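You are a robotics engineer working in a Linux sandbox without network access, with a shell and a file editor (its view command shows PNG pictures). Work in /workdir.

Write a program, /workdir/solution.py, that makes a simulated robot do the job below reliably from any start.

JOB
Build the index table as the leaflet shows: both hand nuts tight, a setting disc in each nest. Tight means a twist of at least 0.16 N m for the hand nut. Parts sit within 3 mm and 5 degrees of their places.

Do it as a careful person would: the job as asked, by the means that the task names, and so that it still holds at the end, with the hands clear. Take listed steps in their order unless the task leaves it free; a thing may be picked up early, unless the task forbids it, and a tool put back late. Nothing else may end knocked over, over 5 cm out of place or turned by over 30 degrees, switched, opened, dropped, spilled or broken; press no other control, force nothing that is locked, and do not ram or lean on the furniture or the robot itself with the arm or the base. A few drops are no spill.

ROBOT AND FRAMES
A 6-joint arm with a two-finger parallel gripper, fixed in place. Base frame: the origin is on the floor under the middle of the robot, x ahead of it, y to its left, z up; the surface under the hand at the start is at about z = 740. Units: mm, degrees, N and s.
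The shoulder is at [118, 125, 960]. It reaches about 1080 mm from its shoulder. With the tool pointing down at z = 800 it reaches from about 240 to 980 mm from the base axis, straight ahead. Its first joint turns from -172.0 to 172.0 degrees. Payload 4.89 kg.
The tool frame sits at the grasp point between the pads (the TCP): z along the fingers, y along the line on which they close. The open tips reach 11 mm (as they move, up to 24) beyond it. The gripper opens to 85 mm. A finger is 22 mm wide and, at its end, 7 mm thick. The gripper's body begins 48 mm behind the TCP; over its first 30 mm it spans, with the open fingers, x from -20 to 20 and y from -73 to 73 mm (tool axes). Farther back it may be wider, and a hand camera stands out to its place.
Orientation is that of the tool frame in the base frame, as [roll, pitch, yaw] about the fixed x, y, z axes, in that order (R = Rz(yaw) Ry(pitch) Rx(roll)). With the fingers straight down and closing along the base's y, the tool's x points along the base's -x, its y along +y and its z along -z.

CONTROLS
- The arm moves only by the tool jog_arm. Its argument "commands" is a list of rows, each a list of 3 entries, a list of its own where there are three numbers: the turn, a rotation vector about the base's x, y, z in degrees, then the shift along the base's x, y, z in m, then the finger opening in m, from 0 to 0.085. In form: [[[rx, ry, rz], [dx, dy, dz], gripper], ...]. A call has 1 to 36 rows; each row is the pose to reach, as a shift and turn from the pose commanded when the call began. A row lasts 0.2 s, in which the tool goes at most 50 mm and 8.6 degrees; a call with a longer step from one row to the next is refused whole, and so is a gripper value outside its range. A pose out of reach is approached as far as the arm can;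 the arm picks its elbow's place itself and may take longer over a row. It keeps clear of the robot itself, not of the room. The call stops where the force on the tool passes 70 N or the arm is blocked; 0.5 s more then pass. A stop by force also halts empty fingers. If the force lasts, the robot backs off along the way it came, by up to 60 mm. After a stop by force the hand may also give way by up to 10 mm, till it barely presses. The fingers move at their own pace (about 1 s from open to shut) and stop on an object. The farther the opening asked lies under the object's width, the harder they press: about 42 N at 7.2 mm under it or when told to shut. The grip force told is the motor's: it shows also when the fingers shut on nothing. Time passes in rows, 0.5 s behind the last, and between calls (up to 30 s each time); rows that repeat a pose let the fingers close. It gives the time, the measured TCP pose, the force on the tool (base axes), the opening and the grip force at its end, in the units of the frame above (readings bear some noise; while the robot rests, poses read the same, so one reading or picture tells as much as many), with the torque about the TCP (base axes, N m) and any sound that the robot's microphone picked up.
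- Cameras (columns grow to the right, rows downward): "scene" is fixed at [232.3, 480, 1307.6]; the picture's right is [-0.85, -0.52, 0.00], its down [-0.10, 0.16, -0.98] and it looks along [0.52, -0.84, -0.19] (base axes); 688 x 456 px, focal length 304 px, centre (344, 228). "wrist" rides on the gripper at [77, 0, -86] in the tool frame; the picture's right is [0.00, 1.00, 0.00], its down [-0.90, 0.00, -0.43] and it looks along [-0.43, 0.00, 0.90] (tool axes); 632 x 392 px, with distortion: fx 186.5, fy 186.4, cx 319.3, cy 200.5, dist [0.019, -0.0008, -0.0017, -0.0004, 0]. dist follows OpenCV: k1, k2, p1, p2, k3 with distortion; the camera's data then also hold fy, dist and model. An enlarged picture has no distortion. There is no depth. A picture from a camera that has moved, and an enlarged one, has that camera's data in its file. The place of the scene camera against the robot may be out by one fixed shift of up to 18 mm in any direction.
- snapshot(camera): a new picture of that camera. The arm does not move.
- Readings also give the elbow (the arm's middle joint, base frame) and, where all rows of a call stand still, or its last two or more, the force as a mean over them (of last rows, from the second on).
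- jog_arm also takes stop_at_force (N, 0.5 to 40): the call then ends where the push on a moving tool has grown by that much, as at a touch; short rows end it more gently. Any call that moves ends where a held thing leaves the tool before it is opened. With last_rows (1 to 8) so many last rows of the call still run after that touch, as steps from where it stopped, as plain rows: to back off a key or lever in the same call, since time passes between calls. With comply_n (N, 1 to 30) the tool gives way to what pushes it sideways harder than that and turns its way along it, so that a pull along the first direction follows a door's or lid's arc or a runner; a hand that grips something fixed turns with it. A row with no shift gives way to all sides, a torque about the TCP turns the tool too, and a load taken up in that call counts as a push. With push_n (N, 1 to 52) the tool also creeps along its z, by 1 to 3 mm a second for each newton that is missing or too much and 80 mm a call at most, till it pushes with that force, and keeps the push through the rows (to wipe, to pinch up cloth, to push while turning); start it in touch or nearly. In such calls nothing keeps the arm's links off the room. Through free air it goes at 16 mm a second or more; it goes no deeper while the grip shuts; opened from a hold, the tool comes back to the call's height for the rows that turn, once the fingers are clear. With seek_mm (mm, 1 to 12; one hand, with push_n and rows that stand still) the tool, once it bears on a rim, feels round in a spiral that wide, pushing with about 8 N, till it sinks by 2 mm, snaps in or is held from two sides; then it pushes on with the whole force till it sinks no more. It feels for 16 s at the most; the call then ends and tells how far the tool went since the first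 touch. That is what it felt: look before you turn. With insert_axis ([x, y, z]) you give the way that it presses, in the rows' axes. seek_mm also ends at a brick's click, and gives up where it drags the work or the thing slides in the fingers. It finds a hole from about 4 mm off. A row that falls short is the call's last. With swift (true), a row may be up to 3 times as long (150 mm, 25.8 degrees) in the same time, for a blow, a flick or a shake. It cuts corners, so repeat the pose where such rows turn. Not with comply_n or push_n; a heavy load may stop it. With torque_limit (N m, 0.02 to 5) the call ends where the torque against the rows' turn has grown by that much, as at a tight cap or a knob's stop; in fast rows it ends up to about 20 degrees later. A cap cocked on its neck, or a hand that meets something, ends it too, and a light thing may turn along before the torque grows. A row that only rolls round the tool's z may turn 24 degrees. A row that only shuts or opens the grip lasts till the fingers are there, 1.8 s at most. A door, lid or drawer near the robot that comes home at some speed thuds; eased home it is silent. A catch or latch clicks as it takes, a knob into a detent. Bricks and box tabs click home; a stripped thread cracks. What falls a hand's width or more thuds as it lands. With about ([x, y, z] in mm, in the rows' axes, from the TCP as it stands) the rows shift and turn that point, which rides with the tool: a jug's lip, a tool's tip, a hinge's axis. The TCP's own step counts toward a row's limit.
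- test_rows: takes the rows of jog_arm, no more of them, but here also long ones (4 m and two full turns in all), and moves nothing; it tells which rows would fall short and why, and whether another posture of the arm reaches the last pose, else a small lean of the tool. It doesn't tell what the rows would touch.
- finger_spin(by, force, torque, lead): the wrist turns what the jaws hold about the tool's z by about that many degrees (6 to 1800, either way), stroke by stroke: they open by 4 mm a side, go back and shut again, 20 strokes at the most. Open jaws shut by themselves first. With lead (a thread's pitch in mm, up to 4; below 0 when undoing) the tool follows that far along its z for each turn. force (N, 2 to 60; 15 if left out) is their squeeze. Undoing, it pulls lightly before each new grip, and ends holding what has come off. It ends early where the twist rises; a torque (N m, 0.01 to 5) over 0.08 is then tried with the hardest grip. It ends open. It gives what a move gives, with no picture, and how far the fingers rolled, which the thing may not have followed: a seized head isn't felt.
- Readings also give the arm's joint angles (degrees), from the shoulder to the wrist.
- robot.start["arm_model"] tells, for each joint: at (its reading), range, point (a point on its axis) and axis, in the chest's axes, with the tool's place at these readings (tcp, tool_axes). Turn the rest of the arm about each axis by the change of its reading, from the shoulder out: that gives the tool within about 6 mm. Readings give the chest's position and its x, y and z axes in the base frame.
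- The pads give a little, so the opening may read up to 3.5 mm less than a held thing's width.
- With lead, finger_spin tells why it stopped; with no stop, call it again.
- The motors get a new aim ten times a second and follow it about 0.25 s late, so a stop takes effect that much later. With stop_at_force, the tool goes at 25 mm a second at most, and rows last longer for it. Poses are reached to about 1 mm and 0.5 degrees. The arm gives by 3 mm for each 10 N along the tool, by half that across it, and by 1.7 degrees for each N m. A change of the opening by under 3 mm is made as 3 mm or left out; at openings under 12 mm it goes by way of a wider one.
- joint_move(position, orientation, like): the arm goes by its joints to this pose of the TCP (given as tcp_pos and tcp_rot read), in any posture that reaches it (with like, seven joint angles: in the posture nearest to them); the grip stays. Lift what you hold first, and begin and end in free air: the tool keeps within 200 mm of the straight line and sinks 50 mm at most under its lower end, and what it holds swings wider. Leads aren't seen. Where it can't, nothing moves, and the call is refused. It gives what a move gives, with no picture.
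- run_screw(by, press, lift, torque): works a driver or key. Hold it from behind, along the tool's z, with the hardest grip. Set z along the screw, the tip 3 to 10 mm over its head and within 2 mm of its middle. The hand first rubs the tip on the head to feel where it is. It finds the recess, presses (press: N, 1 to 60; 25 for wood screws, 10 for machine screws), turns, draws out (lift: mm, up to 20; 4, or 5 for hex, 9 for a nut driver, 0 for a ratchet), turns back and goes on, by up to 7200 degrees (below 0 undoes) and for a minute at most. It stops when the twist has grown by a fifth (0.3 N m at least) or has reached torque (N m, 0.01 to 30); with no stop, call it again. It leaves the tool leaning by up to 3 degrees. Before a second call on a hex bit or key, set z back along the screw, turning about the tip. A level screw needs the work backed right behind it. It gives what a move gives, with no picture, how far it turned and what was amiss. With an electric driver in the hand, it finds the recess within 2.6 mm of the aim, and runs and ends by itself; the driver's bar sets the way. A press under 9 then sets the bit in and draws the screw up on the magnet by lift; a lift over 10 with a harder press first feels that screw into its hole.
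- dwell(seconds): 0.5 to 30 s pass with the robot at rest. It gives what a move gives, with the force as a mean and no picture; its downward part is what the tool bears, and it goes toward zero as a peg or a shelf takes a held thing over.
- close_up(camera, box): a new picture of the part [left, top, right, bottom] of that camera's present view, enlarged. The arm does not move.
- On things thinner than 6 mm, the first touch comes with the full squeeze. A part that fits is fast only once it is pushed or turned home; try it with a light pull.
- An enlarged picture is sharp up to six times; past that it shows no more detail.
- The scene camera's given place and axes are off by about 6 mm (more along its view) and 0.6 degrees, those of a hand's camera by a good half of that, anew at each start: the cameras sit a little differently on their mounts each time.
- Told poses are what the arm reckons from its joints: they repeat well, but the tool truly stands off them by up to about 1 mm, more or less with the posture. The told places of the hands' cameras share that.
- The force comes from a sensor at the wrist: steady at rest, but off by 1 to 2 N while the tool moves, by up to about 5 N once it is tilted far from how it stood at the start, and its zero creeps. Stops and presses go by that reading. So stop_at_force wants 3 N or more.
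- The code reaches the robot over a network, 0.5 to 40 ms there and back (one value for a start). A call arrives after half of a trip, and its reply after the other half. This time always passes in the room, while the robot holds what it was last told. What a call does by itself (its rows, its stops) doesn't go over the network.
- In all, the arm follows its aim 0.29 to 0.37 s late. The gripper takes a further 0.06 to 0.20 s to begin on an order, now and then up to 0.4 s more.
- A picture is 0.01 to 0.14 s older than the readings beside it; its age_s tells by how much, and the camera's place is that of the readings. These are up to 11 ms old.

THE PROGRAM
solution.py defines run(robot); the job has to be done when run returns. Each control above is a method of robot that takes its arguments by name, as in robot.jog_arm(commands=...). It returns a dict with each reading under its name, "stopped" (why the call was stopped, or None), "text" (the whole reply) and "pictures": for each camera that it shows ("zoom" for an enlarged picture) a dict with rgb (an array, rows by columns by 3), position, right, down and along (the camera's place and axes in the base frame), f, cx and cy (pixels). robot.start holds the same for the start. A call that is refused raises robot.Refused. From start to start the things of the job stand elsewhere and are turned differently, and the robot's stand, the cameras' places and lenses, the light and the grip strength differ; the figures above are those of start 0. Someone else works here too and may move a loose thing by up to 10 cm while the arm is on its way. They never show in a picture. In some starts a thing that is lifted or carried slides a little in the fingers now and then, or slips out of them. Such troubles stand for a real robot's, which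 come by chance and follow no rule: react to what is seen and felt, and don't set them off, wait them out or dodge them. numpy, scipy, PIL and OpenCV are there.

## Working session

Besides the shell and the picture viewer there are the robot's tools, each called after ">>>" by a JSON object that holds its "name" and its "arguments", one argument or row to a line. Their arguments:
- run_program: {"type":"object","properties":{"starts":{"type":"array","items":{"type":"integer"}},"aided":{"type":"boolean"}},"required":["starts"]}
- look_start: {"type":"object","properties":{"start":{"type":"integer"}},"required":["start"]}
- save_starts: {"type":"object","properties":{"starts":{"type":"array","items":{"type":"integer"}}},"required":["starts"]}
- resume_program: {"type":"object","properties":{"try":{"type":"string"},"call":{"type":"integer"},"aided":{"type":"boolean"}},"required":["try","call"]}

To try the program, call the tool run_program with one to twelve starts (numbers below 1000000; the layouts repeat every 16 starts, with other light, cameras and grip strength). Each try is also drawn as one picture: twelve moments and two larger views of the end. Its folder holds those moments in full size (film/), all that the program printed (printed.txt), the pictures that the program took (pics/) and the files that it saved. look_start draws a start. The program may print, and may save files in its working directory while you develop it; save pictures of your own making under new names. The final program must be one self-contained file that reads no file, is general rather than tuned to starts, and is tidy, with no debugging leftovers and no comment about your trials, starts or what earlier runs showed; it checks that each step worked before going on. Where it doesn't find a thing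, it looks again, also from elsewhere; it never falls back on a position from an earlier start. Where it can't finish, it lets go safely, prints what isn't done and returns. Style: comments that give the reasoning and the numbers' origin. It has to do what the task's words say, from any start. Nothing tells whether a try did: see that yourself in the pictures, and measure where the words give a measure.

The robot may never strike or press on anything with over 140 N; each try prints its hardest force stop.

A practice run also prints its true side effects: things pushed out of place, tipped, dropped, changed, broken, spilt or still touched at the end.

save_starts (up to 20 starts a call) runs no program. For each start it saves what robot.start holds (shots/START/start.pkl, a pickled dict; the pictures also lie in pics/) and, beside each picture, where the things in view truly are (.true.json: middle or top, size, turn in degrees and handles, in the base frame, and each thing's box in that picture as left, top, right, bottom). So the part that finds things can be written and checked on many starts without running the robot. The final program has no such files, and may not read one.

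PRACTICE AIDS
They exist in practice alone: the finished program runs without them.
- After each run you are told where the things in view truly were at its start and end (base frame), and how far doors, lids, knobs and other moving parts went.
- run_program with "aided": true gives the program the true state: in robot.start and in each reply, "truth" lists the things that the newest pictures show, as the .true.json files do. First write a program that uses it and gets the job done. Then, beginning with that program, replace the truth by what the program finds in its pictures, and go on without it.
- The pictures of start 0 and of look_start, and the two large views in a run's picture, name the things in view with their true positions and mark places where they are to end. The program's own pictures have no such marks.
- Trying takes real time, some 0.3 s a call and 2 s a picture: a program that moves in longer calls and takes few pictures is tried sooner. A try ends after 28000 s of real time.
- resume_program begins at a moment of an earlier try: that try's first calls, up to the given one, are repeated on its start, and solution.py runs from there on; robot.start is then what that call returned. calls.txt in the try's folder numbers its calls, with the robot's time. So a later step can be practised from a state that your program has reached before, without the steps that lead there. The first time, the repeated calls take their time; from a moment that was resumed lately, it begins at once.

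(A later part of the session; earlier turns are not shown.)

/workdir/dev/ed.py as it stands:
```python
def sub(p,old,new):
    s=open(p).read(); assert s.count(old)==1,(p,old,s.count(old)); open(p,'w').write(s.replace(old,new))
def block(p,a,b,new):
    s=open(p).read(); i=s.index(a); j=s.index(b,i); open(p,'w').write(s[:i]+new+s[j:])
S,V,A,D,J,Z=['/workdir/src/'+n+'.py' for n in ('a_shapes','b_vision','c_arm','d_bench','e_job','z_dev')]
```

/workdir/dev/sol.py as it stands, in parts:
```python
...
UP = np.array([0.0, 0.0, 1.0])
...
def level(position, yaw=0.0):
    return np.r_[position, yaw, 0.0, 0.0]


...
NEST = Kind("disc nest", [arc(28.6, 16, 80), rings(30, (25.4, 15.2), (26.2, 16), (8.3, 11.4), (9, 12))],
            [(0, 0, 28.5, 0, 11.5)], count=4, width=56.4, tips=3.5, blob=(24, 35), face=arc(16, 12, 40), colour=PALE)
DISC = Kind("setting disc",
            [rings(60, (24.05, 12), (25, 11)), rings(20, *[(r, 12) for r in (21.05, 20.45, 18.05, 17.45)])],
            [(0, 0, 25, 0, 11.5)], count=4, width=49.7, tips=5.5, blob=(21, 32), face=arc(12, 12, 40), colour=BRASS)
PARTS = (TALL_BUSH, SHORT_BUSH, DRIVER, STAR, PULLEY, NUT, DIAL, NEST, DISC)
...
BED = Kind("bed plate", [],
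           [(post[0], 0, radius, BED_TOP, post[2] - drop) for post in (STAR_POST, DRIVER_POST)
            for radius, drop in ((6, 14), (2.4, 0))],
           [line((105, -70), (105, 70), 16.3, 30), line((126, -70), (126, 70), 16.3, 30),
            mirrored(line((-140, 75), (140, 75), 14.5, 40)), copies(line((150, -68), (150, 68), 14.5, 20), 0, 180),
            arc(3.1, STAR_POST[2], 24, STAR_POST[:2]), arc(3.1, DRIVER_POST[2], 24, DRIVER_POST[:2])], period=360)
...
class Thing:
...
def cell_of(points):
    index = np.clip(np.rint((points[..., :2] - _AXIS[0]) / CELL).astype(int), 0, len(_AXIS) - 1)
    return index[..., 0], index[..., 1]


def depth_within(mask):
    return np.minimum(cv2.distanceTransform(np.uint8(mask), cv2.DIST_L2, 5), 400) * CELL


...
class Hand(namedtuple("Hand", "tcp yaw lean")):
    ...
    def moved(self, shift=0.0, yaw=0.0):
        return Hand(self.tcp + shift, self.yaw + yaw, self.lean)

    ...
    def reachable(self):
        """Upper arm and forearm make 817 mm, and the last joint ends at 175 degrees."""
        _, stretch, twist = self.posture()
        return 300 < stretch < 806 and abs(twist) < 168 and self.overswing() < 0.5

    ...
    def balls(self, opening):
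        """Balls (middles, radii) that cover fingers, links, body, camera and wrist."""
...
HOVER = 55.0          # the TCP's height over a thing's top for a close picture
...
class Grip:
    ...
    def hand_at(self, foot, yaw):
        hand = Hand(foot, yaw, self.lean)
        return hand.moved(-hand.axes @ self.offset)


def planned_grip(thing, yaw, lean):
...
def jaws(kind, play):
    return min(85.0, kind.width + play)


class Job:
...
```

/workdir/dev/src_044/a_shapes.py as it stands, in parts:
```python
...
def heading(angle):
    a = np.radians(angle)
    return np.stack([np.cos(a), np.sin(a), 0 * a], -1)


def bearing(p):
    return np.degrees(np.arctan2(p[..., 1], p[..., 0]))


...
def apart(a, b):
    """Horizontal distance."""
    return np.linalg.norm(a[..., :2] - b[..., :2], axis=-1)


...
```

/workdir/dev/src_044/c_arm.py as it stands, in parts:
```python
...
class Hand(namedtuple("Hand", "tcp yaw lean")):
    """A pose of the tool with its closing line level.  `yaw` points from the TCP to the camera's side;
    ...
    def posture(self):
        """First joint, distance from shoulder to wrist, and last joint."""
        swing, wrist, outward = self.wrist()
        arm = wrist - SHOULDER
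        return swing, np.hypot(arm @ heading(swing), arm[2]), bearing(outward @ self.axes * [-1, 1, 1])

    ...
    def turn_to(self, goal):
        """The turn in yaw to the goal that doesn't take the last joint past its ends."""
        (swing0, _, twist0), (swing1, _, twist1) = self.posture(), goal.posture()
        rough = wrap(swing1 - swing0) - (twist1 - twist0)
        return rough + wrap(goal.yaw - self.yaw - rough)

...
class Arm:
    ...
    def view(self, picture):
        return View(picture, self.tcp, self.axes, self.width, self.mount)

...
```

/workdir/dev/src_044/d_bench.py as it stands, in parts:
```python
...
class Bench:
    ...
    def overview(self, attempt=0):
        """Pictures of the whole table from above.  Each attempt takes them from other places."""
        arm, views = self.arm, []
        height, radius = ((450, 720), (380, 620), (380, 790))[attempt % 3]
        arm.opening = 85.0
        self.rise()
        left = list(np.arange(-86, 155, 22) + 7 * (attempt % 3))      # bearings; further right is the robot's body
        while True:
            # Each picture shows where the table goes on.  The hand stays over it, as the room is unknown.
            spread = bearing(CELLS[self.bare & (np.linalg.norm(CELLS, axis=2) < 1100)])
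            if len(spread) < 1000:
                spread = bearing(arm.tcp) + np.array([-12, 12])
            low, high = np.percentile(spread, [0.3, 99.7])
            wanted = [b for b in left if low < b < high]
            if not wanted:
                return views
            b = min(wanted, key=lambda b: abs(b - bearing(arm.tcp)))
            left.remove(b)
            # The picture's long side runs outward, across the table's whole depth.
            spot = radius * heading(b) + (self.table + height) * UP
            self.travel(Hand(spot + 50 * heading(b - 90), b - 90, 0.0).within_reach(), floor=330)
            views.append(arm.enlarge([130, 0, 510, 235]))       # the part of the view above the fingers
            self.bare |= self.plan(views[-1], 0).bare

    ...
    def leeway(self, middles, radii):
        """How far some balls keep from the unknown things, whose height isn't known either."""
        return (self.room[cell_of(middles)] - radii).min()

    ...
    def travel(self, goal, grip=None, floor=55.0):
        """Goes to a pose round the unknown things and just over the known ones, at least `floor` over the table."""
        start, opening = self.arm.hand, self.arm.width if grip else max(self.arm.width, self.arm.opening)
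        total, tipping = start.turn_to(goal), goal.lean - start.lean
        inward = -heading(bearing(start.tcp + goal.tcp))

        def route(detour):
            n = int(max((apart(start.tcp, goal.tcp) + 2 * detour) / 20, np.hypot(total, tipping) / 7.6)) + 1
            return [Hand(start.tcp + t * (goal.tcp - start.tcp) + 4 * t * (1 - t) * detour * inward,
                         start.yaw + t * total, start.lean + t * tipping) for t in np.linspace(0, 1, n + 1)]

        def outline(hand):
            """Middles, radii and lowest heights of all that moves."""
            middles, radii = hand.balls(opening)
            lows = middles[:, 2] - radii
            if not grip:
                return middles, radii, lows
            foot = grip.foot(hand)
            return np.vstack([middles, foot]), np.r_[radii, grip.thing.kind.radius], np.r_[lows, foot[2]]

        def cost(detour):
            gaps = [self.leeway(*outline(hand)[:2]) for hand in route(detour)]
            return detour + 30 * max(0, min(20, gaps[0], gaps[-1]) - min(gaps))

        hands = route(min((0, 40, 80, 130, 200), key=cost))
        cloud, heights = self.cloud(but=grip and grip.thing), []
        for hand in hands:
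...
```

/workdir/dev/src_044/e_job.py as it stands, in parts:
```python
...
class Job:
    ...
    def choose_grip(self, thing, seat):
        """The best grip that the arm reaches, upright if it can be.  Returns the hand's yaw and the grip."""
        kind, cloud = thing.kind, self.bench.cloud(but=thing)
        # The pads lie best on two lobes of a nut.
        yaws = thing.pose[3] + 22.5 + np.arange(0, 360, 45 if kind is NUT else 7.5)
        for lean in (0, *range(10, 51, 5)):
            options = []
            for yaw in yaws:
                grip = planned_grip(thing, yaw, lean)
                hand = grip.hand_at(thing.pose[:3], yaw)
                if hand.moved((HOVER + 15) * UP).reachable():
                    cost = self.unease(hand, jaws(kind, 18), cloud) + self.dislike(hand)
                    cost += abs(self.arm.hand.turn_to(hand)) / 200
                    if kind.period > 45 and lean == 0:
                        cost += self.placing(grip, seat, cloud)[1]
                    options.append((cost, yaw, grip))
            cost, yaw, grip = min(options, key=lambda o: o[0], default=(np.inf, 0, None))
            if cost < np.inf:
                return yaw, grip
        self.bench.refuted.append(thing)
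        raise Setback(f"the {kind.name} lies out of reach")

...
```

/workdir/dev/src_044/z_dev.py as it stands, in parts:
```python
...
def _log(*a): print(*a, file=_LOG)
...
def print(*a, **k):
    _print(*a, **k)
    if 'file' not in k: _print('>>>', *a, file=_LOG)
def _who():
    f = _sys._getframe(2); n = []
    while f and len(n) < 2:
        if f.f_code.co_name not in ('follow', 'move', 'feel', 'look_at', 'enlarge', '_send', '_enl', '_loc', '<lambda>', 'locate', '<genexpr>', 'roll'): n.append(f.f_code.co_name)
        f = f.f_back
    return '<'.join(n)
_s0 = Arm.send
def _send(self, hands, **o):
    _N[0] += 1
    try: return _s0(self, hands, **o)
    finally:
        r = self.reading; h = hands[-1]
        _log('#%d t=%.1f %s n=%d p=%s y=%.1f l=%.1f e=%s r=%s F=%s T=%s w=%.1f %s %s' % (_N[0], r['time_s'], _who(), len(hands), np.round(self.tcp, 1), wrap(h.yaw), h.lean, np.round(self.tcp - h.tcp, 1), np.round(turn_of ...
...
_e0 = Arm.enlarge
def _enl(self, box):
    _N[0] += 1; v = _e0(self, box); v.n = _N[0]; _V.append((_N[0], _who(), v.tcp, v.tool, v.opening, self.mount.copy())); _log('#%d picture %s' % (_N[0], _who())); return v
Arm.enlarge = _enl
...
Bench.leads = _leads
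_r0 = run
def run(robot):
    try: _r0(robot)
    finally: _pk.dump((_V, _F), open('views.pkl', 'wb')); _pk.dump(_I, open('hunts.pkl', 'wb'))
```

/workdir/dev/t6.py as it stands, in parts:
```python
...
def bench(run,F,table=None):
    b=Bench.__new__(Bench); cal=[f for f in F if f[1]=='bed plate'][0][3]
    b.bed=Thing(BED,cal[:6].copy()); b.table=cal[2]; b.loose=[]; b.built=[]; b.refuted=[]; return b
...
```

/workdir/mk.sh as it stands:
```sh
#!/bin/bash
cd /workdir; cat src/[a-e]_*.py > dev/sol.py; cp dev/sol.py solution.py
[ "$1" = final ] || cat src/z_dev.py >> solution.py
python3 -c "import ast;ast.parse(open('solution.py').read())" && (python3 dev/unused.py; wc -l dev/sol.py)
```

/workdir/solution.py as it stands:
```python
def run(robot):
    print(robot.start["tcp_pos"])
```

>>> {"name": "resume_program", "arguments": {
  "try": "044_start1007",
  "call": 404
}}

```text
start 1007: the program ran to its end; ended at 675 s after 0 calls; force stops 0; side effects: none; picture: runs/048_start1007/film.png
truly, at the start (base frame, mm): bed plate middle [427.0, -520.0, 788.0], turned 44.0 degrees; short bush middle [409.0, -317.0, 745.0], turned -47.0 degrees; tall bush middle [436.0, -713.0, 748.0], turned -10.0 degrees; driver wheel middle [217.0, -676.0, 759.0], turned 134.0 degrees; star wheel middle [146.0, -864.0, 755.0], turned 72.0 degrees; toothed pulley middle [579.0, -583.0, 750.0], turned -150.0 degrees; dial plate middle [566.0, -299.0, 753.0], turned -48.0 degrees; disc nest middle [648.0, -442.0, 748.0], turned -117.0 degrees; setting disc middle [37.0, -676.0, 746.0], turned 169.0 degrees; disc nest middle [661.0, -158.0, 748.0], turned 159.0 degrees; setting disc middle [-49.0, -840.0, 746.0], turned -157.0 degrees; disc nest middle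 [751.0, -285.0, 748.0], turned 132.0 degrees; setting disc middle [323.0, -769.0, 746.0], turned 14.0 degrees; disc nest middle [810.0, -588.0, 748.0], turned 39.0 degrees; setting disc middle [400.0, -968.0, 746.0], turned -90.0 degrees; hand nut middle [266.0, -499.0, 750.0], turned 37.0 degrees
truly, at the end (base frame, mm): bed plate middle [427.0, -520.0, 788.0], turned 44.0 degrees; driver wheel middle [471.0, -477.0, 786.0], turned 45.0 degrees; toothed pulley middle [463.0, -485.0, 808.0], turned -135.0 degrees; dial plate middle [387.0, -558.0, 810.0], turned -45.0 degrees; disc nest middle [388.0, -507.0, 813.0], turned -146.0 degrees; setting disc middle [335.0, -558.0, 823.0], turned -131.0 degrees; disc nest middle [439.0, -558.0, 813.0], turned 174.0 degrees; disc nest middle [387.0, -610.0, 813.0], turned 87.0 degrees; setting disc middle [387.0, -506.0, 823.0], turned 29.0 degrees; disc nest middle [335.0, -558.0, 813.0], turned -51.0 degrees; setting disc middle [313.0, -843.0, 746.0], turned -91.0 degrees; hand nut middle [463.0, -485.0, 829.0], turned 142.0 degrees; hand nut middle [387.0, -558.0, 834.0], turned 95.0 degrees; leaflet middle [620.0, -805.0, 873.0], turned -126.0 degrees
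[312.7, -842.7, 807.4]
```

```bash
cd /workdir; python3 - <<'E'
import cv2, numpy as np
a=[cv2.imread(f'runs/044_start1007/pics/{n:03d}_zoom.png') for n in (7,10,12,394,397,404)]
a=[cv2.resize(i,(632,392)) for i in a]
cv2.imwrite('/tmp/m.png',np.vstack([np.hstack(a[k:k+2]) for k in (0,2,4)]))
E
grep -rh -o '"name": "leaflet"[^}]*' runs/*/pics/*.true.json shots/*/pics/*.true.json start0/pics/*.json pics/* 2>/dev/null | head -3; grep -rl leaflet runs/00[2-9]*/ 2>/dev/null | head
```

```text
[ WARN:0@0.028] global loadsave.cpp:275 findDecoder imread_('runs/044_start1007/pics/394_zoom.png'): can't open/read file: check file path/integrity
[ WARN:0@0.034] global loadsave.cpp:275 findDecoder imread_('runs/044_start1007/pics/404_zoom.png'): can't open/read file: check file path/integrity
Traceback (most recent call last):
  File "<stdin>", line 3, in <module>
cv2.error: OpenCV(4.12.0) /io/opencv/modules/imgproc/src/resize.cpp:4208: error: (-215:Assertion failed) !ssize.empty() in function 'resize'
```

View /tmp/m.png

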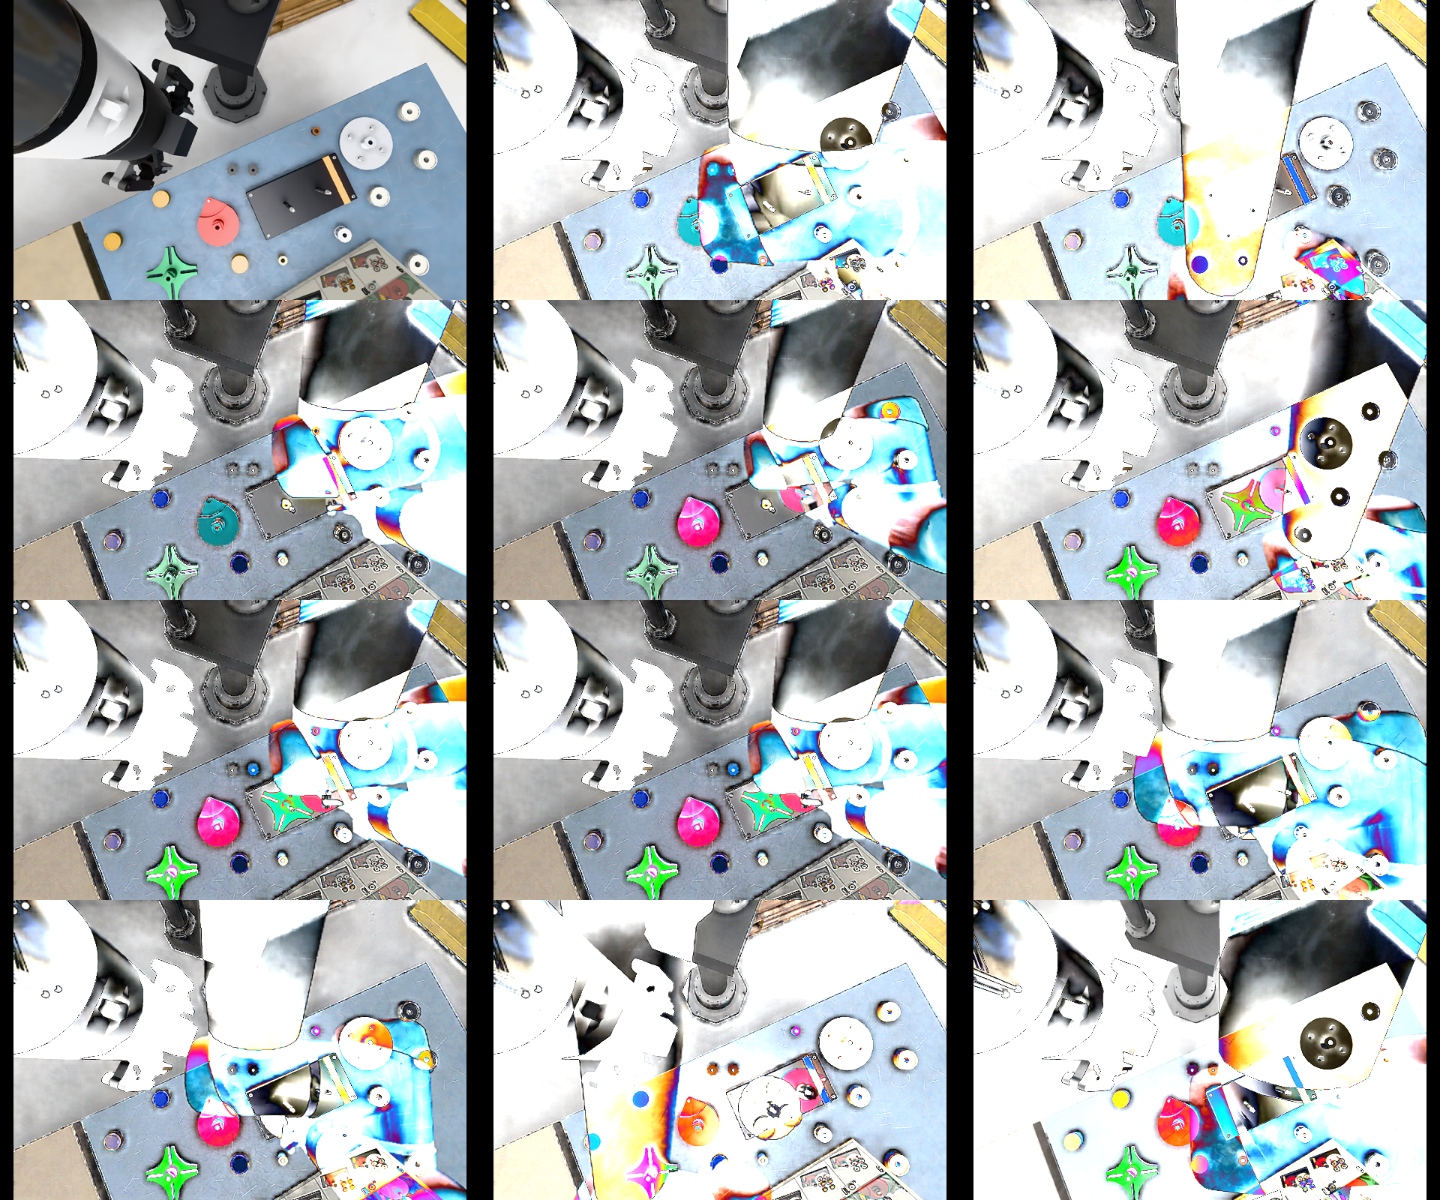

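```bash
cd /workdir; ls runs/044_start1007/pics | tail -4; ls runs/044_start1007/pics | wc -l; python3 - <<'E'
import cv2, numpy as np
a=[cv2.imread(f'runs/044_start1007/pics/{n:03d}_zoom.png') for n in (2,5,7,10,12,15)]
a=[cv2.resize(i,(632,392)) for i in a]
cv2.imwrite('/tmp/m.png',np.vstack([np.hstack(a[k:k+2]) for k in (0,2,4)]))
E
```

```text
492_zoom.json
492_zoom.png
496_zoom.json
496_zoom.png
220
```

View /tmp/m.png

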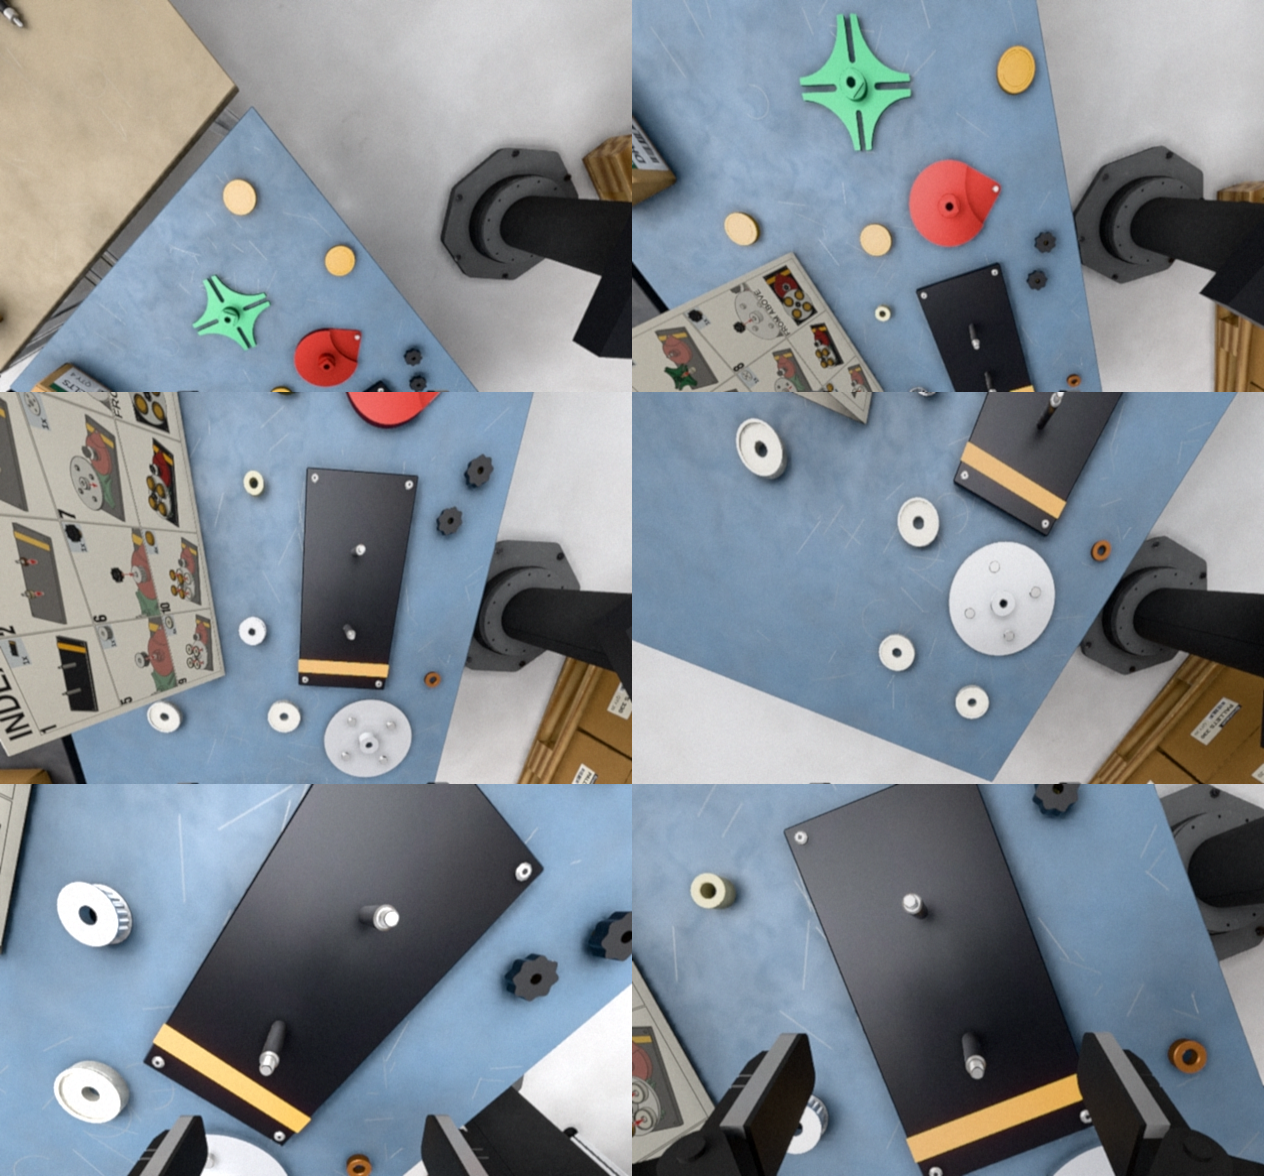

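View /workdir/runs/048_start1007/film.png

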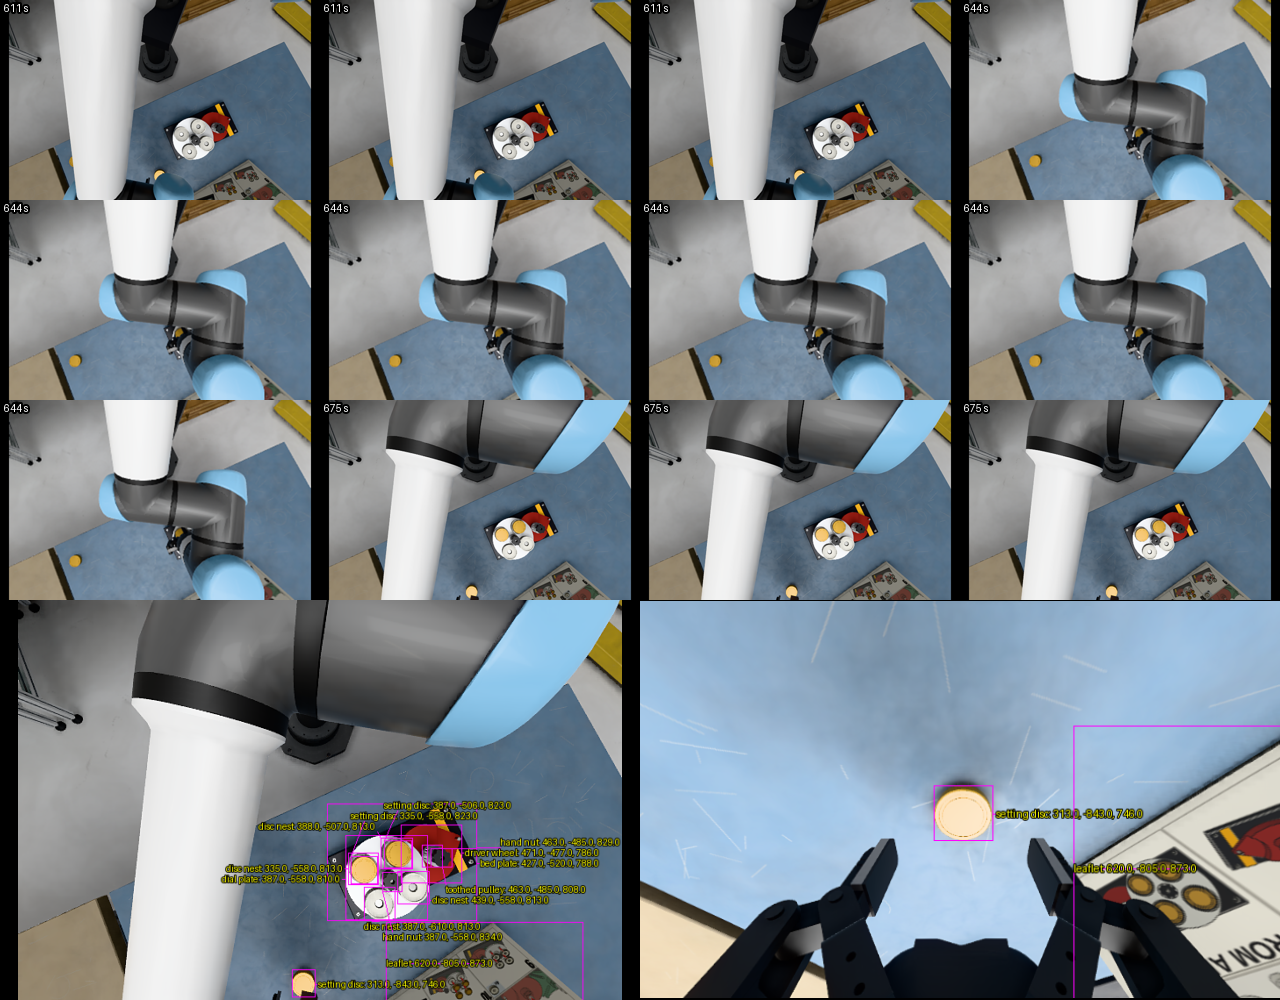

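```bash
cd /workdir; ./mk.sh >/dev/null; cat > dev/t30.py <<'E'
import sys, cv2, numpy as np
from sol import *
np.set_printoptions(precision=0, suppress=True, linewidth=220)
m=cv2.imread('../runs/044_start1007/map29.png'); unk=m[...,2]>0
room=depth_within(~unk)-depth_within(unk)
def lee(h,o):
    mid,r=h.balls(o); g=room[cell_of(mid)]-r; return g.min(), g.argmin()
for kind,p in ((DISC,(400,-968,740)),(NEST,(810,-588,740))):
  t=Thing(kind,level(np.array(p,float)))
  for lean in range(10,56,5):
    row=[]
    for yaw in np.arange(-112.5,15,7.5):
        g=planned_grip(t,yaw,lean); h=g.hand_at(t.pose[:3],yaw)
        if h.moved((HOVER+15)*UP).reachable(): row.append('%d:%d/%d'%(yaw,lee(h,jaws(kind,18))[0],lee(h,85)[0]))
    print(lean,' '.join(row))
E
cd dev; python3 t30.py
```

```text
10 
15 
20 
25 
30 -60:-16/-19
35 -97:-48/-48 -60:-17/-24 -52:-15/-19 -45:-9/-13
40 -105:-53/-53 -97:-41/-41 -60:-19/-27 -52:-16/-19 -45:-11/-15 -37:-4/-8
45 -105:-50/-50 -97:-43/-43 -60:-24/-27 -52:-16/-19 -45:-9/-13 -37:-4/-8 -30:4/0
50 -112:-60/-60 -105:-52/-52 -97:-47/-47 -60:-24/-29 -52:-18/-24 -45:-11/-15 -37:-2/-5 -30:7/3 -22:15/9
55 -112:-61/-61 -105:-55/-55 -97:-47/-47 -60:-25/-30 -52:-16/-24 -45:-8/-14 -37:0/-4 -30:9/3 -22:17/10
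10 
15 -75:-7/-7 -67:-4/-4 -60:-3/-3 -30:-14/-17 -22:-17/-19 -15:-16/-19 -7:-24/-24 0:-30/-30
20 -90:-5/-5 -82:-3/-3 -75:0/0 -67:2/2 -60:5/4 -30:-14/-16 -22:-17/-19 -15:-25/-25 -7:-34/-34 0:-42/-42 7:-49/-49
25 -97:3/3 -90:4/4 -82:5/5 -75:7/7 -67:10/10 -60:9/7 -30:-13/-16 -22:-21/-21 -15:-33/-33 -7:-44/-44 0:-54/-54 7:-65/-65
30 -105:13/13 -97:14/14 -90:14/14 -82:14/14 -75:16/16 -67:16/14 -60:13/9 -30:-11/-14 -22:-27/-27 -15:-42/-42 -7:-55/-55 0:-68/-68 7:-79/-79
35 -105:25/25 -97:25/25 -90:25/25 -82:24/24 -75:20/20 -67:16/14 -60:12/10 -30:-9/-13 -22:-25/-25 -15:-44/-44 -7:-63/-63 0:-75/-75 7:-88/-88
40 -105:38/38 -97:35/36 -90:31/31 -82:27/24 -75:22/20 -67:18/16 -60:14/12 -30:-9/-12 -22:-19/-19 -15:-38/-38 -7:-51/-51 0:-63/-63 7:-77/-77
45 -105:43/43 -97:38/38 -90:31/33 -82:27/26 -75:22/22 -67:18/16 -60:14/13 -30:-9/-11 -22:-17/-19 -15:-25/-27 -7:-38/-38 0:-52/-52 7:-67/-67
50 -105:43/45 -97:38/41 -90:33/33 -82:29/29 -75:24/22 -67:21/18 -30:-9/-13 -22:-15/-18 -15:-27/-27 -7:-42/-42 0:-58/-58 7:-69/-69
55 -105:45/46 -97:40/41 -90:33/35 -82:29/29 -75:24/24 -67:21/18 -30:-11/-13 -22:-16/-18 -15:-29/-29 -7:-47/-47 0:-62/-62 7:-75/-75
```

```bash
cd /workdir; PYTHONPATH=dev python3 - <<'E'
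from ed import *
sub(J,'''        for lean in (0, *range(10, 51, 5)):
            options = []
            for yaw in yaws:
''','''        for leans in ([0], range(10, 51, 5)):       # a steeper lean reaches further and from more sides
            options = []
            for lean, yaw in product(leans, yaws):
''')
sub(J,'''                    cost += abs(self.arm.hand.turn_to(hand)) / 200
''','''                    cost += abs(self.arm.hand.turn_to(hand)) / 200 + lean / 2
''')
sub(J,'''        arm.opening = 85.0
        hand = grip.hand_at(thing.pose[:3], yaw)
        bench.travel(''','''        hand = grip.hand_at(thing.pose[:3], yaw)
        arm.opening = 85.0 if bench.leeway(*hand.balls(85)) > 20 else jaws(kind, 18)      # wide jaws hide less
        bench.travel(''')
sub(D,'''        inward = -heading(bearing(start.tcp + goal.tcp))

        def route(detour):
            n = int(max((apart(start.tcp, goal.tcp) + 2 * detour) / 20, np.hypot(total, tipping) / 7.6)) + 1
            return [Hand(start.tcp + t * (goal.tcp - start.tcp) + 4 * t * (1 - t) * detour * inward,
                         start.yaw + t * total, start.lean + t * tipping) for t in np.linspace(0, 1, n + 1)]
''','''
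        def route(detour=0, slant=0, turning=(0, 1)):
            """Stages of a path that bulges towards the robot.  The hand may do its turning on a part of it."""
            bulge = -detour * heading(bearing(start.tcp + goal.tcp) + slant)
            n = max((apart(start.tcp, goal.tcp) + 2 * detour) / 20, np.hypot(total, tipping) / 7.6 / np.ptp(turning))
            way = np.linspace(0, 1, int(n) + 2)
            return [Hand(start.tcp + t * (goal.tcp - start.tcp) + 4 * t * (1 - t) * bulge,
                         start.yaw + s * total, start.lean + s * tipping)
                    for t, s in zip(way, np.interp(way, turning, (0, 1)))]
''')
sub(D,'''        def cost(detour):
            gaps = [self.leeway(*outline(hand)[:2]) for hand in route(detour)]
            return detour + 30 * max(0, min(20, gaps[0], gaps[-1]) - min(gaps))

        hands = route(min((0, 40, 80, 130, 200), key=cost))
''','''        def squeeze(hands):
            """How much a route lacks of 20 mm from the unknown things; less will do near ends that have less."""
            gaps = np.array([self.leeway(*outline(hand)[:2]) for hand in hands])
            tcps = np.array([hand.tcp for hand in hands])
            wanted = np.minimum(*(gaps[end] + 0.1 * apart(tcps, tcps[end]) for end in (0, -1)))
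            return (np.minimum(wanted, 20) - gaps).max(initial=0)

        def cost(hands):
            return len(hands) + 3 * squeeze(hands) + 1000 * any(abs(h.posture()[2]) > 171 for h in hands[1:-1])

        hands = route()
        if squeeze(hands) > 0:
            ways = product((0, 40, 80, 130, 200), (0, -50, 50), ((0, 1), (0, 0.6), (0.4, 1)))
            hands = min((route(*way) for way in ways), key=cost)
''')
sub(Z,'''def _send(self, hands, **o):
    _N[0] += 1
''','''_R = []; _J = []
def _send(self, hands, **o):
    _N[0] += 1; _R.append((_N[0], _who(), self.width, self.opening, self.holding, [tuple(h) for h in [self.hand, *hands]]))
''')
sub(Z,'''def _enl(self, box):
    _N[0] += 1; v = _e0(self, box);''','''_T = {}
def _truth(r):
    for t in r.get('truth') or []:
        if not any(t['name'] == k.name for k in (*PARTS, BED)):
            key = t['name']; same = [k for k in _T if k[0] == key and np.hypot(*(np.array(_T[k]['centre']) - t['centre'])[:2]) < 90]
            if not same: _T[key, len(_T)] = t; _log('   truth', t)
            else:
                o = _T[same[0]]
                if np.abs(np.array(o['centre']) - t['centre']).max() > 0.5 or o['yaw'] != t['yaw']:
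                    print('MOVED by call', _N[0], key, o['centre'], o['yaw'], '->', t['centre'], t['yaw']); _T[same[0]] = t
def _e0(self, box):
    r = self.robot.close_up(camera="wrist", box=[float(b) for b in box]); _truth(r)
    return self.view(r["pictures"]["zoom"])
def _enl(self, box):
    _N[0] += 1; v = _e0(self, box);''')
sub(Z,'''_r0 = run
def run(robot):
    try: _r0(robot)
    finally: _pk''','''_r0 = run; _b0 = Job.build
def _build(self):
    _b0(self)
    if 'truth' in self.arm.robot.start: self.bench.overview(); _truth(self.arm.robot.snapshot(camera='scene'))
Job.build = _build
def run(robot):
    try: _truth(robot.start); _r0(robot)
    finally: _pk.dump((_R, _T), open('rows.pkl', 'wb')); _pk''')
E
./mk.sh; awk 'length>120' src/[a-e]*.py
```

```text
1773 dev/sol.py
```

>>> {"name": "run_program", "arguments": {
  "starts": [1007,1014],
  "aided": true
}}

```text
start 1007: the program ran to its end; ended at 752 s after 458 calls; force stops 0; side effects: none; picture: runs/049_start1007/film.png
truly, at the start (base frame, mm): bed plate middle [427.0, -520.0, 788.0], turned 44.0 degrees; short bush middle [409.0, -317.0, 745.0], turned -47.0 degrees; tall bush middle [436.0, -713.0, 748.0], turned -10.0 degrees; driver wheel middle [217.0, -676.0, 759.0], turned 134.0 degrees; star wheel middle [146.0, -864.0, 755.0], turned 72.0 degrees; toothed pulley middle [579.0, -583.0, 750.0], turned -150.0 degrees; dial plate middle [566.0, -299.0, 753.0], turned -48.0 degrees; disc nest middle [648.0, -442.0, 748.0], turned -117.0 degrees; setting disc middle [37.0, -676.0, 746.0], turned 169.0 degrees; disc nest middle [661.0, -158.0, 748.0], turned 159.0 degrees; setting disc middle [-49.0, -840.0, 746.0], turned -157.0 degrees; disc nest middle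 [751.0, -285.0, 748.0], turned 132.0 degrees; setting disc middle [323.0, -769.0, 746.0], turned 14.0 degrees; disc nest middle [810.0, -588.0, 748.0], turned 39.0 degrees; setting disc middle [400.0, -968.0, 746.0], turned -90.0 degrees; hand nut middle [266.0, -499.0, 750.0], turned 37.0 degrees
truly, at the end (base frame, mm): bed plate middle [427.0, -520.0, 788.0], turned 44.0 degrees; driver wheel middle [470.0, -477.0, 786.0], turned 44.0 degrees; toothed pulley middle [463.0, -484.0, 808.0], turned -136.0 degrees; dial plate middle [387.0, -558.0, 810.0], turned -46.0 degrees; disc nest middle [388.0, -506.0, 813.0], turned -146.0 degrees; setting disc middle [335.0, -557.0, 823.0], turned -132.0 degrees; disc nest middle [439.0, -559.0, 813.0], turned 174.0 degrees; setting disc middle [439.0, -559.0, 823.0], turned -68.0 degrees; disc nest middle [387.0, -610.0, 813.0], turned 87.0 degrees; setting disc middle [388.0, -506.0, 823.0], turned 29.0 degrees; disc nest middle [336.0, -558.0, 813.0], turned 69.0 degrees; setting disc middle [387.0, -610.0, 823.0], turned -76.0 degrees; hand nut middle [463.0, -485.0, 829.0], turned 141.0 degrees; hand nut middle [387.0, -558.0, 834.0], turned 52.0 degrees
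tall bush: the tall bush isn't where it was
All steps are done.

start 1014: the program ran to its end; ended at 787 s after 456 calls; force stops 0; side effects: none; picture: runs/049_start1014/film.png
truly, at the start (base frame, mm): bed plate middle [502.0, -498.0, 788.0], turned -137.0 degrees; short bush middle [695.0, -490.0, 745.0], turned 46.0 degrees; tall bush middle [478.0, -301.0, 748.0], turned -100.0 degrees; driver wheel middle [226.0, -604.0, 759.0], turned -136.0 degrees; star wheel middle [355.0, -729.0, 755.0], turned -127.0 degrees; toothed pulley middle [273.0, -478.0, 750.0], turned -65.0 degrees; dial plate middle [651.0, -175.0, 753.0], turned 40.0 degrees; disc nest middle [699.0, -362.0, 748.0], turned 23.0 degrees; setting disc middle [182.0, -867.0, 746.0], turned -17.0 degrees; disc nest middle [843.0, -399.0, 748.0], turned 37.0 degrees; setting disc middle [427.0, -883.0, 746.0], turned 179.0 degrees; disc nest middle [758.0, -77.0, 748.0], turned 127.0 degrees; setting disc middle [157.0, -731.0, 746.0], turned 172.0 degrees; disc nest middle [822.0, -306.0, 748.0], turned 39.0 degrees; setting disc middle [581.0, -592.0, 746.0], turned -40.0 degrees; hand nut middle [117.0, -665.0, 750.0], turned -136.0 degrees
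truly, at the end (base frame, mm): bed plate middle [502.0, -497.0, 788.0], turned -137.0 degrees; driver wheel middle [458.0, -539.0, 786.0], turned -138.0 degrees; toothed pulley middle [466.0, -532.0, 808.0], turned 40.0 degrees; dial plate middle [543.0, -460.0, 810.0], turned 43.0 degrees; disc nest middle [541.0, -512.0, 813.0], turned 8.0 degrees; setting disc middle [491.0, -458.0, 823.0], turned 57.0 degrees; disc nest middle [594.0, -462.0, 813.0], turned 67.0 degrees; setting disc middle [594.0, -462.0, 823.0], turned -151.0 degrees; disc nest middle [491.0, -458.0, 813.0], turned 127.0 degrees; setting disc middle [545.0, -407.0, 823.0], turned -158.0 degrees; disc nest middle [545.0, -408.0, 813.0], turned 9.0 degrees; setting disc middle [540.0, -512.0, 823.0], turned -25.0 degrees; hand nut middle [542.0, -460.0, 834.0], turned -115.0 degrees; hand nut middle [466.0, -531.0, 829.0], turned 6.0 degrees
short bush: the short bush isn't where it was
All steps are done.
```

```bash
cd /workdir; grep -h truth runs/049_start10{07,14}/dev.txt | cut -c1-260; grep -E '^#[0-9]+ t=' runs/049_start1007/dev.txt | grep -vE ' l=-?0\.[0-9] ' | cut -c1-200 | sed -E 's/ e=.*F=/ F=/'; grep -B1 -A3 -E 'l=(50|35|40|45)\.' runs/049_start1007/dev.txt | grep locate
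```

```text
#11 t=20.4 travel<calibrate n=13 p=[ 436.9 -515.5  940.1] y=-156.7 l=22.0 F=[0.4, -0.5, 0.4] T=[0.06, 0.06, 0.0] w=85.2  
#17 t=30.1 travel<calibrate n=13 p=[ 422.  -521.4  939.9] y=23.3 l=22.0 F=[-0.3, -0.7, -0.4] T=[0.12, -0.09, -0.03] w=85.2  
#307 t=515.2 travel<pick n=34 p=[ 811.1 -581.2  811.4] y=-105.0 l=35.0 F=[0.0, -0.8, 0.3] T=[0.14, 0.05, 0.0] w=85.2  
#309 t=516.8 pick<take n=4 p=[ 811.6 -580.7  789.5] y=-105.0 l=35.0 F=[0.2, -0.9, 0.7] T=[0.2, 0.06, 0.0] w=74.5  
#310 t=518.6 reach_for<pick n=6 p=[ 811.8 -581.1  764.9] y=-105.0 l=35.0 F=[0.4, -0.9, 0.7] T=[0.19, 0.09, -0.03] w=74.5  
#312 t=520.8 set_opening<grasp n=1 p=[ 811.5 -581.3  764.7] y=-105.0 l=35.1 F=[0.4, -1.2, 0.8] T=[0.24, 0.07, -0.04] w=56.4  
#313 t=523.4 travel<carry n=9 p=[ 774.2 -508.8  808.5] y=-105.0 l=35.1 F=[0.3, -1.5, -0.4] T=[0.2, 0.09, -0.05] w=56.4  
#314 t=526.5 set_down<put_on n=11 p=[ 774.3 -509.   764.9] y=-105.0 l=35.1 F=[0.4, -1.1, 1.5] T=[0.23, 0.07, -0.01] w=56.4 in row 11: the force on the tool change
#315 t=528.0 set_opening<release n=1 p=[ 774.3 -509.   764.9] y=-105.0 l=35.1 F=[0.4, -1.2, 0.9] T=[0.24, 0.07, -0.03] w=68.9  
#391 t=649.2 travel<pick n=27 p=[ 355.1 -912.9  807.4] y=-12.9 l=44.8 F=[-0.8, -1.2, 1.1] T=[0.18, 0.02, 0.05] w=68.3  
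#392 t=651.0 travel<pick n=6 p=[ 388.7 -962.2  806.6] y=-30.0 l=50.0 F=[-0.4, -0.9, 0.7] T=[0.18, 0.04, 0.03] w=68.3  
#394 t=652.6 pick<take n=4 p=[ 389.4 -961.8  783.1] y=-30.0 l=50.0 F=[-0.4, -1.3, 0.6] T=[0.2, 0.04, 0.07] w=68.3  
#395 t=654.2 reach_for<pick n=5 p=[ 388.7 -961.8  764.8] y=-30.0 l=50.0 F=[-0.8, -1.6, 1.0] T=[0.25, 0.03, 0.12] w=68.3  
#397 t=656.4 set_opening<grasp n=1 p=[ 388.6 -961.8  765. ] y=-30.0 l=50.0 F=[-0.2, -2.1, 3.8] T=[0.27, 0.01, 0.1] w=49.1  
#398 t=660.6 travel<carry n=16 p=[ 301.7 -835.8  808.6] y=-30.0 l=50.1 F=[-0.4, -2.1, -0.1] T=[0.28, 0.04, 0.15] w=49.1  
#399 t=663.7 set_down<put_on n=11 p=[ 301.5 -836.8  765. ] y=-30.0 l=50.1 F=[-0.7, -1.6, 1.0] T=[0.23, 0.01, 0.1] w=49.1 in row 11: the force on the tool changed 
#400 t=665.2 set_opening<release n=1 p=[ 301.5 -836.8  765. ] y=-29.9 l=50.1 F=[-0.5, -1.5, 0.9] T=[0.24, 0.05, 0.09] w=62.1  
   locate sight disc nest q=0.72 x [ 809.71 -588.05  740.49    0.      0.      0.  ] d [ 0.25 -0.19  0.    0.  ]
   locate sight disc nest q=0.45 x [ 809.91 -588.57  740.49    0.      0.      0.  ] d [ 0.44 -0.71  0.    0.  ]
   locate pick disc nest q=0.69 x [ 809.77 -587.91  740.49    0.      0.      0.  ] d [0.06 0.13 0.   0.  ]
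   locate sight disc nest q=0.69 x [ 771.98 -516.09  740.49   -0.06    0.      0.  ] d [-0.62 -0.46  0.    0.  ]
   locate sight setting disc q=0.94 x [ 399.8  -968.13  740.49    0.      0.      0.  ] d [-0.16  0.73  0.    0.  ]
   locate pick setting disc q=0.96 x [ 399.76 -968.08  740.49    0.      0.      0.  ] d [-0.04  0.06  0.    0.  ]
   locate sight setting disc q=0.84 x [ 313.01 -843.71  740.49   -0.      0.      0.  ] d [ 0.39 -0.57  0.    0.  ]
```

```bash
cd /workdir; tail -n 14 runs/049_start1007/dev.txt | cut -c1-150; ls runs/049_start1007/pics | tail -8; awk '/^#/{n=$1} /^>>>/{print n, $0}' runs/049_start1007/dev.txt; grep -E 'stock|locate sight tall' runs/049_start1007/dev.txt | cut -c1-330; grep -E 'stock|locate sight tall' runs/044_start1007/dev.txt | cut -c1-330; grep -l truth runs/00[2-6]*/solution.py | head -3
```

```text
#447 t=734.0 inspect<recheck n=3 p=[ 438.9 -559.2  884.2] y=112.6 l=-0.1 e=[-0.1 -0.1 -0. ] r=[-0.  -0.1 -0.1] F=[-0.5, -1.3, 0.8] T=[0.19, -0.08, 0.0
#448 picture inspect<recheck
   locate inspect setting disc q=0.86 x [ 438.9  -559.43  817.19    0.      0.      0.  ] d [-0.33 -0.47  0.    0.  ]
   refine inspect setting disc q=0.88 x [ 438.86 -559.41  817.37    0.     -0.16    0.03] d [-0.03  0.02  0.18  0.   -0.16  0.03]
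#449 t=735.0 rise<build n=1 p=[ 438.7 -559.1  910.8] y=112.6 l=-0.1 e=[-0.3  0.   0.3] r=[ 0.  -0.1 -0.1] F=[0.2, -1.2, 0.2] T=[0.19, 0.01, 0.0] w=85.
>>> All steps are done.
#450 t=740.5 travel<overview n=24 p=[ 501.5 -518.7 1190.4] y=-132.0 l=0.0 e=[-0.1  0.2 -0.1] r=[-0.2  0.3  0.1] F=[-0.1, -1.3, 0.8] T=[0.2, -0.01, 0.0
#451 picture overview<_build
#452 t=743.5 travel<overview n=11 p=[ 270.6 -669.3 1190.7] y=-154.0 l=0.0 e=[-0.1 -0.2  0.2] r=[-0.   0.3 -0.1] F=[0.5, -1.0, 0.6] T=[0.16, 0.08, 0.01
#453 picture overview<_build
#454 t=746.5 travel<overview n=11 p=[   0.1 -721.4 1190.5] y=-176.0 l=0.0 e=[-0.2  0.3  0. ] r=[-0.1 -0.2  0.4] F=[0.3, -1.6, 0.4] T=[0.26, 0.05, 0.01
#455 picture overview<_build
#456 t=752.1 travel<overview n=24 p=[ 659.8 -293.3 1190. ] y=-110.0 l=0.0 e=[ 0.3 -0.1 -0.5] r=[-0.2 -0.2 -0.1] F=[-0.2, -1.3, 0.5] T=[0.21, -0.03, 0.
#457 picture overview<_build
501_zoom.json
501_zoom.png
503_zoom.json
503_zoom.png
505_zoom.json
505_zoom.png
506_scene.json
506_scene.png
#22 >>> tall bush: the tall bush isn't where it was
#449 >>> All steps are done.
   stock missing [] [('hand nut', 205.0, -521.0), ('star wheel', 146.0, -864.0), ('driver wheel', 224.0, -685.0), ('short bush', 408.0, -318.0), ('dial plate', 565.0, -300.0), ('tall bush', 436.0, -714.0), ('hand nut', 265.0, -499.0), ('setting disc', 35.0, -677.0), ('disc nest', 647.0, -442.0), ('disc nest', 810.0, -588.0), ('s
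   locate sight tall bush q=0.02 x [ 428.68 -720.19  740.49    0.      0.      0.  ] d [-7.58 -6.48  0.    0.  ]
   stock missing [] [('hand nut', 205.0, -521.0), ('star wheel', 146.0, -864.0), ('driver wheel', 224.0, -685.0), ('short bush', 409.0, -318.0), ('dial plate', 565.0, -300.0), ('hand nut', 264.0, -500.0), ('setting disc', 36.0, -677.0), ('tall bush', 371.0, -727.0), ('disc nest', 809.0, -588.0), ('disc nest', 647.0, -441.0), ('s
   locate sight tall bush q=0.73 x [ 371.71 -726.19  740.49    0.      0.      0.  ] d [0.95 0.54 0.   0.  ]
   stock missing ['disc nest'] [('hand nut', 207.0, -521.0), ('star wheel', 147.0, -863.0), ('driver wheel', 225.0, -685.0), ('short bush', 409.0, -317.0), ('tall bush', 435.0, -713.0), ('dial plate', 567.0, -299.0), ('hand nut', 266.0, -498.0), ('setting disc', 36.0, -677.0), ('disc nest', 648.0, -441.0), ('disc nest', 809.0, -
   stock missing [] [('hand nut', 207.0, -521.0), ('short bush', 410.0, -317.0), ('hand nut', 265.0, -499.0), ('driver wheel', 225.0, -684.0), ('dial plate', 566.0, -299.0), ('star wheel', 147.0, -863.0), ('tall bush', 436.0, -714.0), ('disc nest', 648.0, -441.0), ('setting disc', 36.0, -677.0), ('setting disc', 323.0, -769.0), 
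   locate sight tall bush q=0.71 x [ 435.93 -713.23  740.39    0.      0.      0.  ] d [0.27 0.28 0.   0.  ]
runs/002_start0/solution.py
```

```bash
cd /workdir; grep -n truth runs/002_start0/solution.py | head; PYTHONPATH=dev python3 - <<'E'
from ed import *
sub(Z,'''    r = self.robot.close_up(camera="wrist", box=[float(b) for b in box]); _truth(r)
''','''    r = self.robot.close_up(camera="wrist", box=[float(b) for b in box])
    if 'truth' in self.robot.start and _who().startswith('overview'):
        s = self.robot.snapshot(camera='wrist'); _N[0] += 1; _truth(s); _log('   names', [t['name'] for t in s.get('truth', [])][-4:])
''')
E
./mk.sh; cp solution.py /tmp/full.py; cat >> solution.py <<'E'
def _quick(self):
    self.bench.overview()
Job.build = _quick
E
```

```text
10:    print(robot.start.get("truth"))
1773 dev/sol.py
```

>>> {"name": "run_program", "arguments": {
  "starts": [1007],
  "aided": true
}}

```text
start 1007: the program ran to its end; ended at 13 s after 12 calls; force stops 0; side effects: none; picture: runs/050_start1007/film.png
truly, at the start (base frame, mm): bed plate middle [427.0, -520.0, 788.0], turned 44.0 degrees; short bush middle [409.0, -317.0, 745.0], turned -47.0 degrees; tall bush middle [436.0, -713.0, 748.0], turned -10.0 degrees; driver wheel middle [217.0, -676.0, 759.0], turned 134.0 degrees; star wheel middle [146.0, -864.0, 755.0], turned 72.0 degrees; toothed pulley middle [579.0, -583.0, 750.0], turned -150.0 degrees; dial plate middle [566.0, -299.0, 753.0], turned -48.0 degrees; disc nest middle [648.0, -442.0, 748.0], turned -117.0 degrees; setting disc middle [37.0, -676.0, 746.0], turned 169.0 degrees; disc nest middle [661.0, -158.0, 748.0], turned 159.0 degrees; setting disc middle [-49.0, -840.0, 746.0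], turned -157.0 degrees; disc nest middle [751.0, -285.0, 748.0], turned 132.0 degrees; setting disc middle [323.0, -769.0, 746.0], turned 14.0 degrees; disc nest middle [810.0, -588.0, 748.0], turned 39.0 degrees; setting disc middle [400.0, -968.0, 746.0], turned -90.0 degrees; hand nut middle [266.0, -499.0, 750.0], turned 37.0 degrees
truly, at the end (base frame, mm): bed plate middle [427.0, -520.0, 788.0], turned 44.0 degrees; short bush middle [409.0, -317.0, 745.0], turned -47.0 degrees; tall bush middle [436.0, -713.0, 748.0], turned -10.0 degrees; driver wheel middle [217.0, -676.0, 759.0], turned 134.0 degrees; star wheel middle [146.0, -864.0, 755.0], turned 72.0 degrees; toothed pulley middle [579.0, -583.0, 750.0], turned -150.0 degrees; dial plate middle [566.0, -299.0, 753.0], turned -48.0 degrees; disc nest middle [648.0, -442.0, 748.0], turned -117.0 degrees; setting disc middle [37.0, -676.0, 746.0], turned 169.0 degrees; disc nest middle [661.0, -158.0, 748.0], turned 159.0 degrees; setting disc middle [-49.0, -840.0, 746.0], turned -157.0 degrees; disc nest middle [751.0, -285.0, 748.0], turned 132.0 degrees; setting disc middle [323.0, -769.0, 746.0], turned 14.0 degrees; disc nest middle [810.0, -588.0, 748.0], turned 39.0 degrees; hand nut middle [266.0, -499.0, 750.0], turned 37.0 degrees; hand nut middle [207.0, -521.0, 750.0], turned 52.0 degrees
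```

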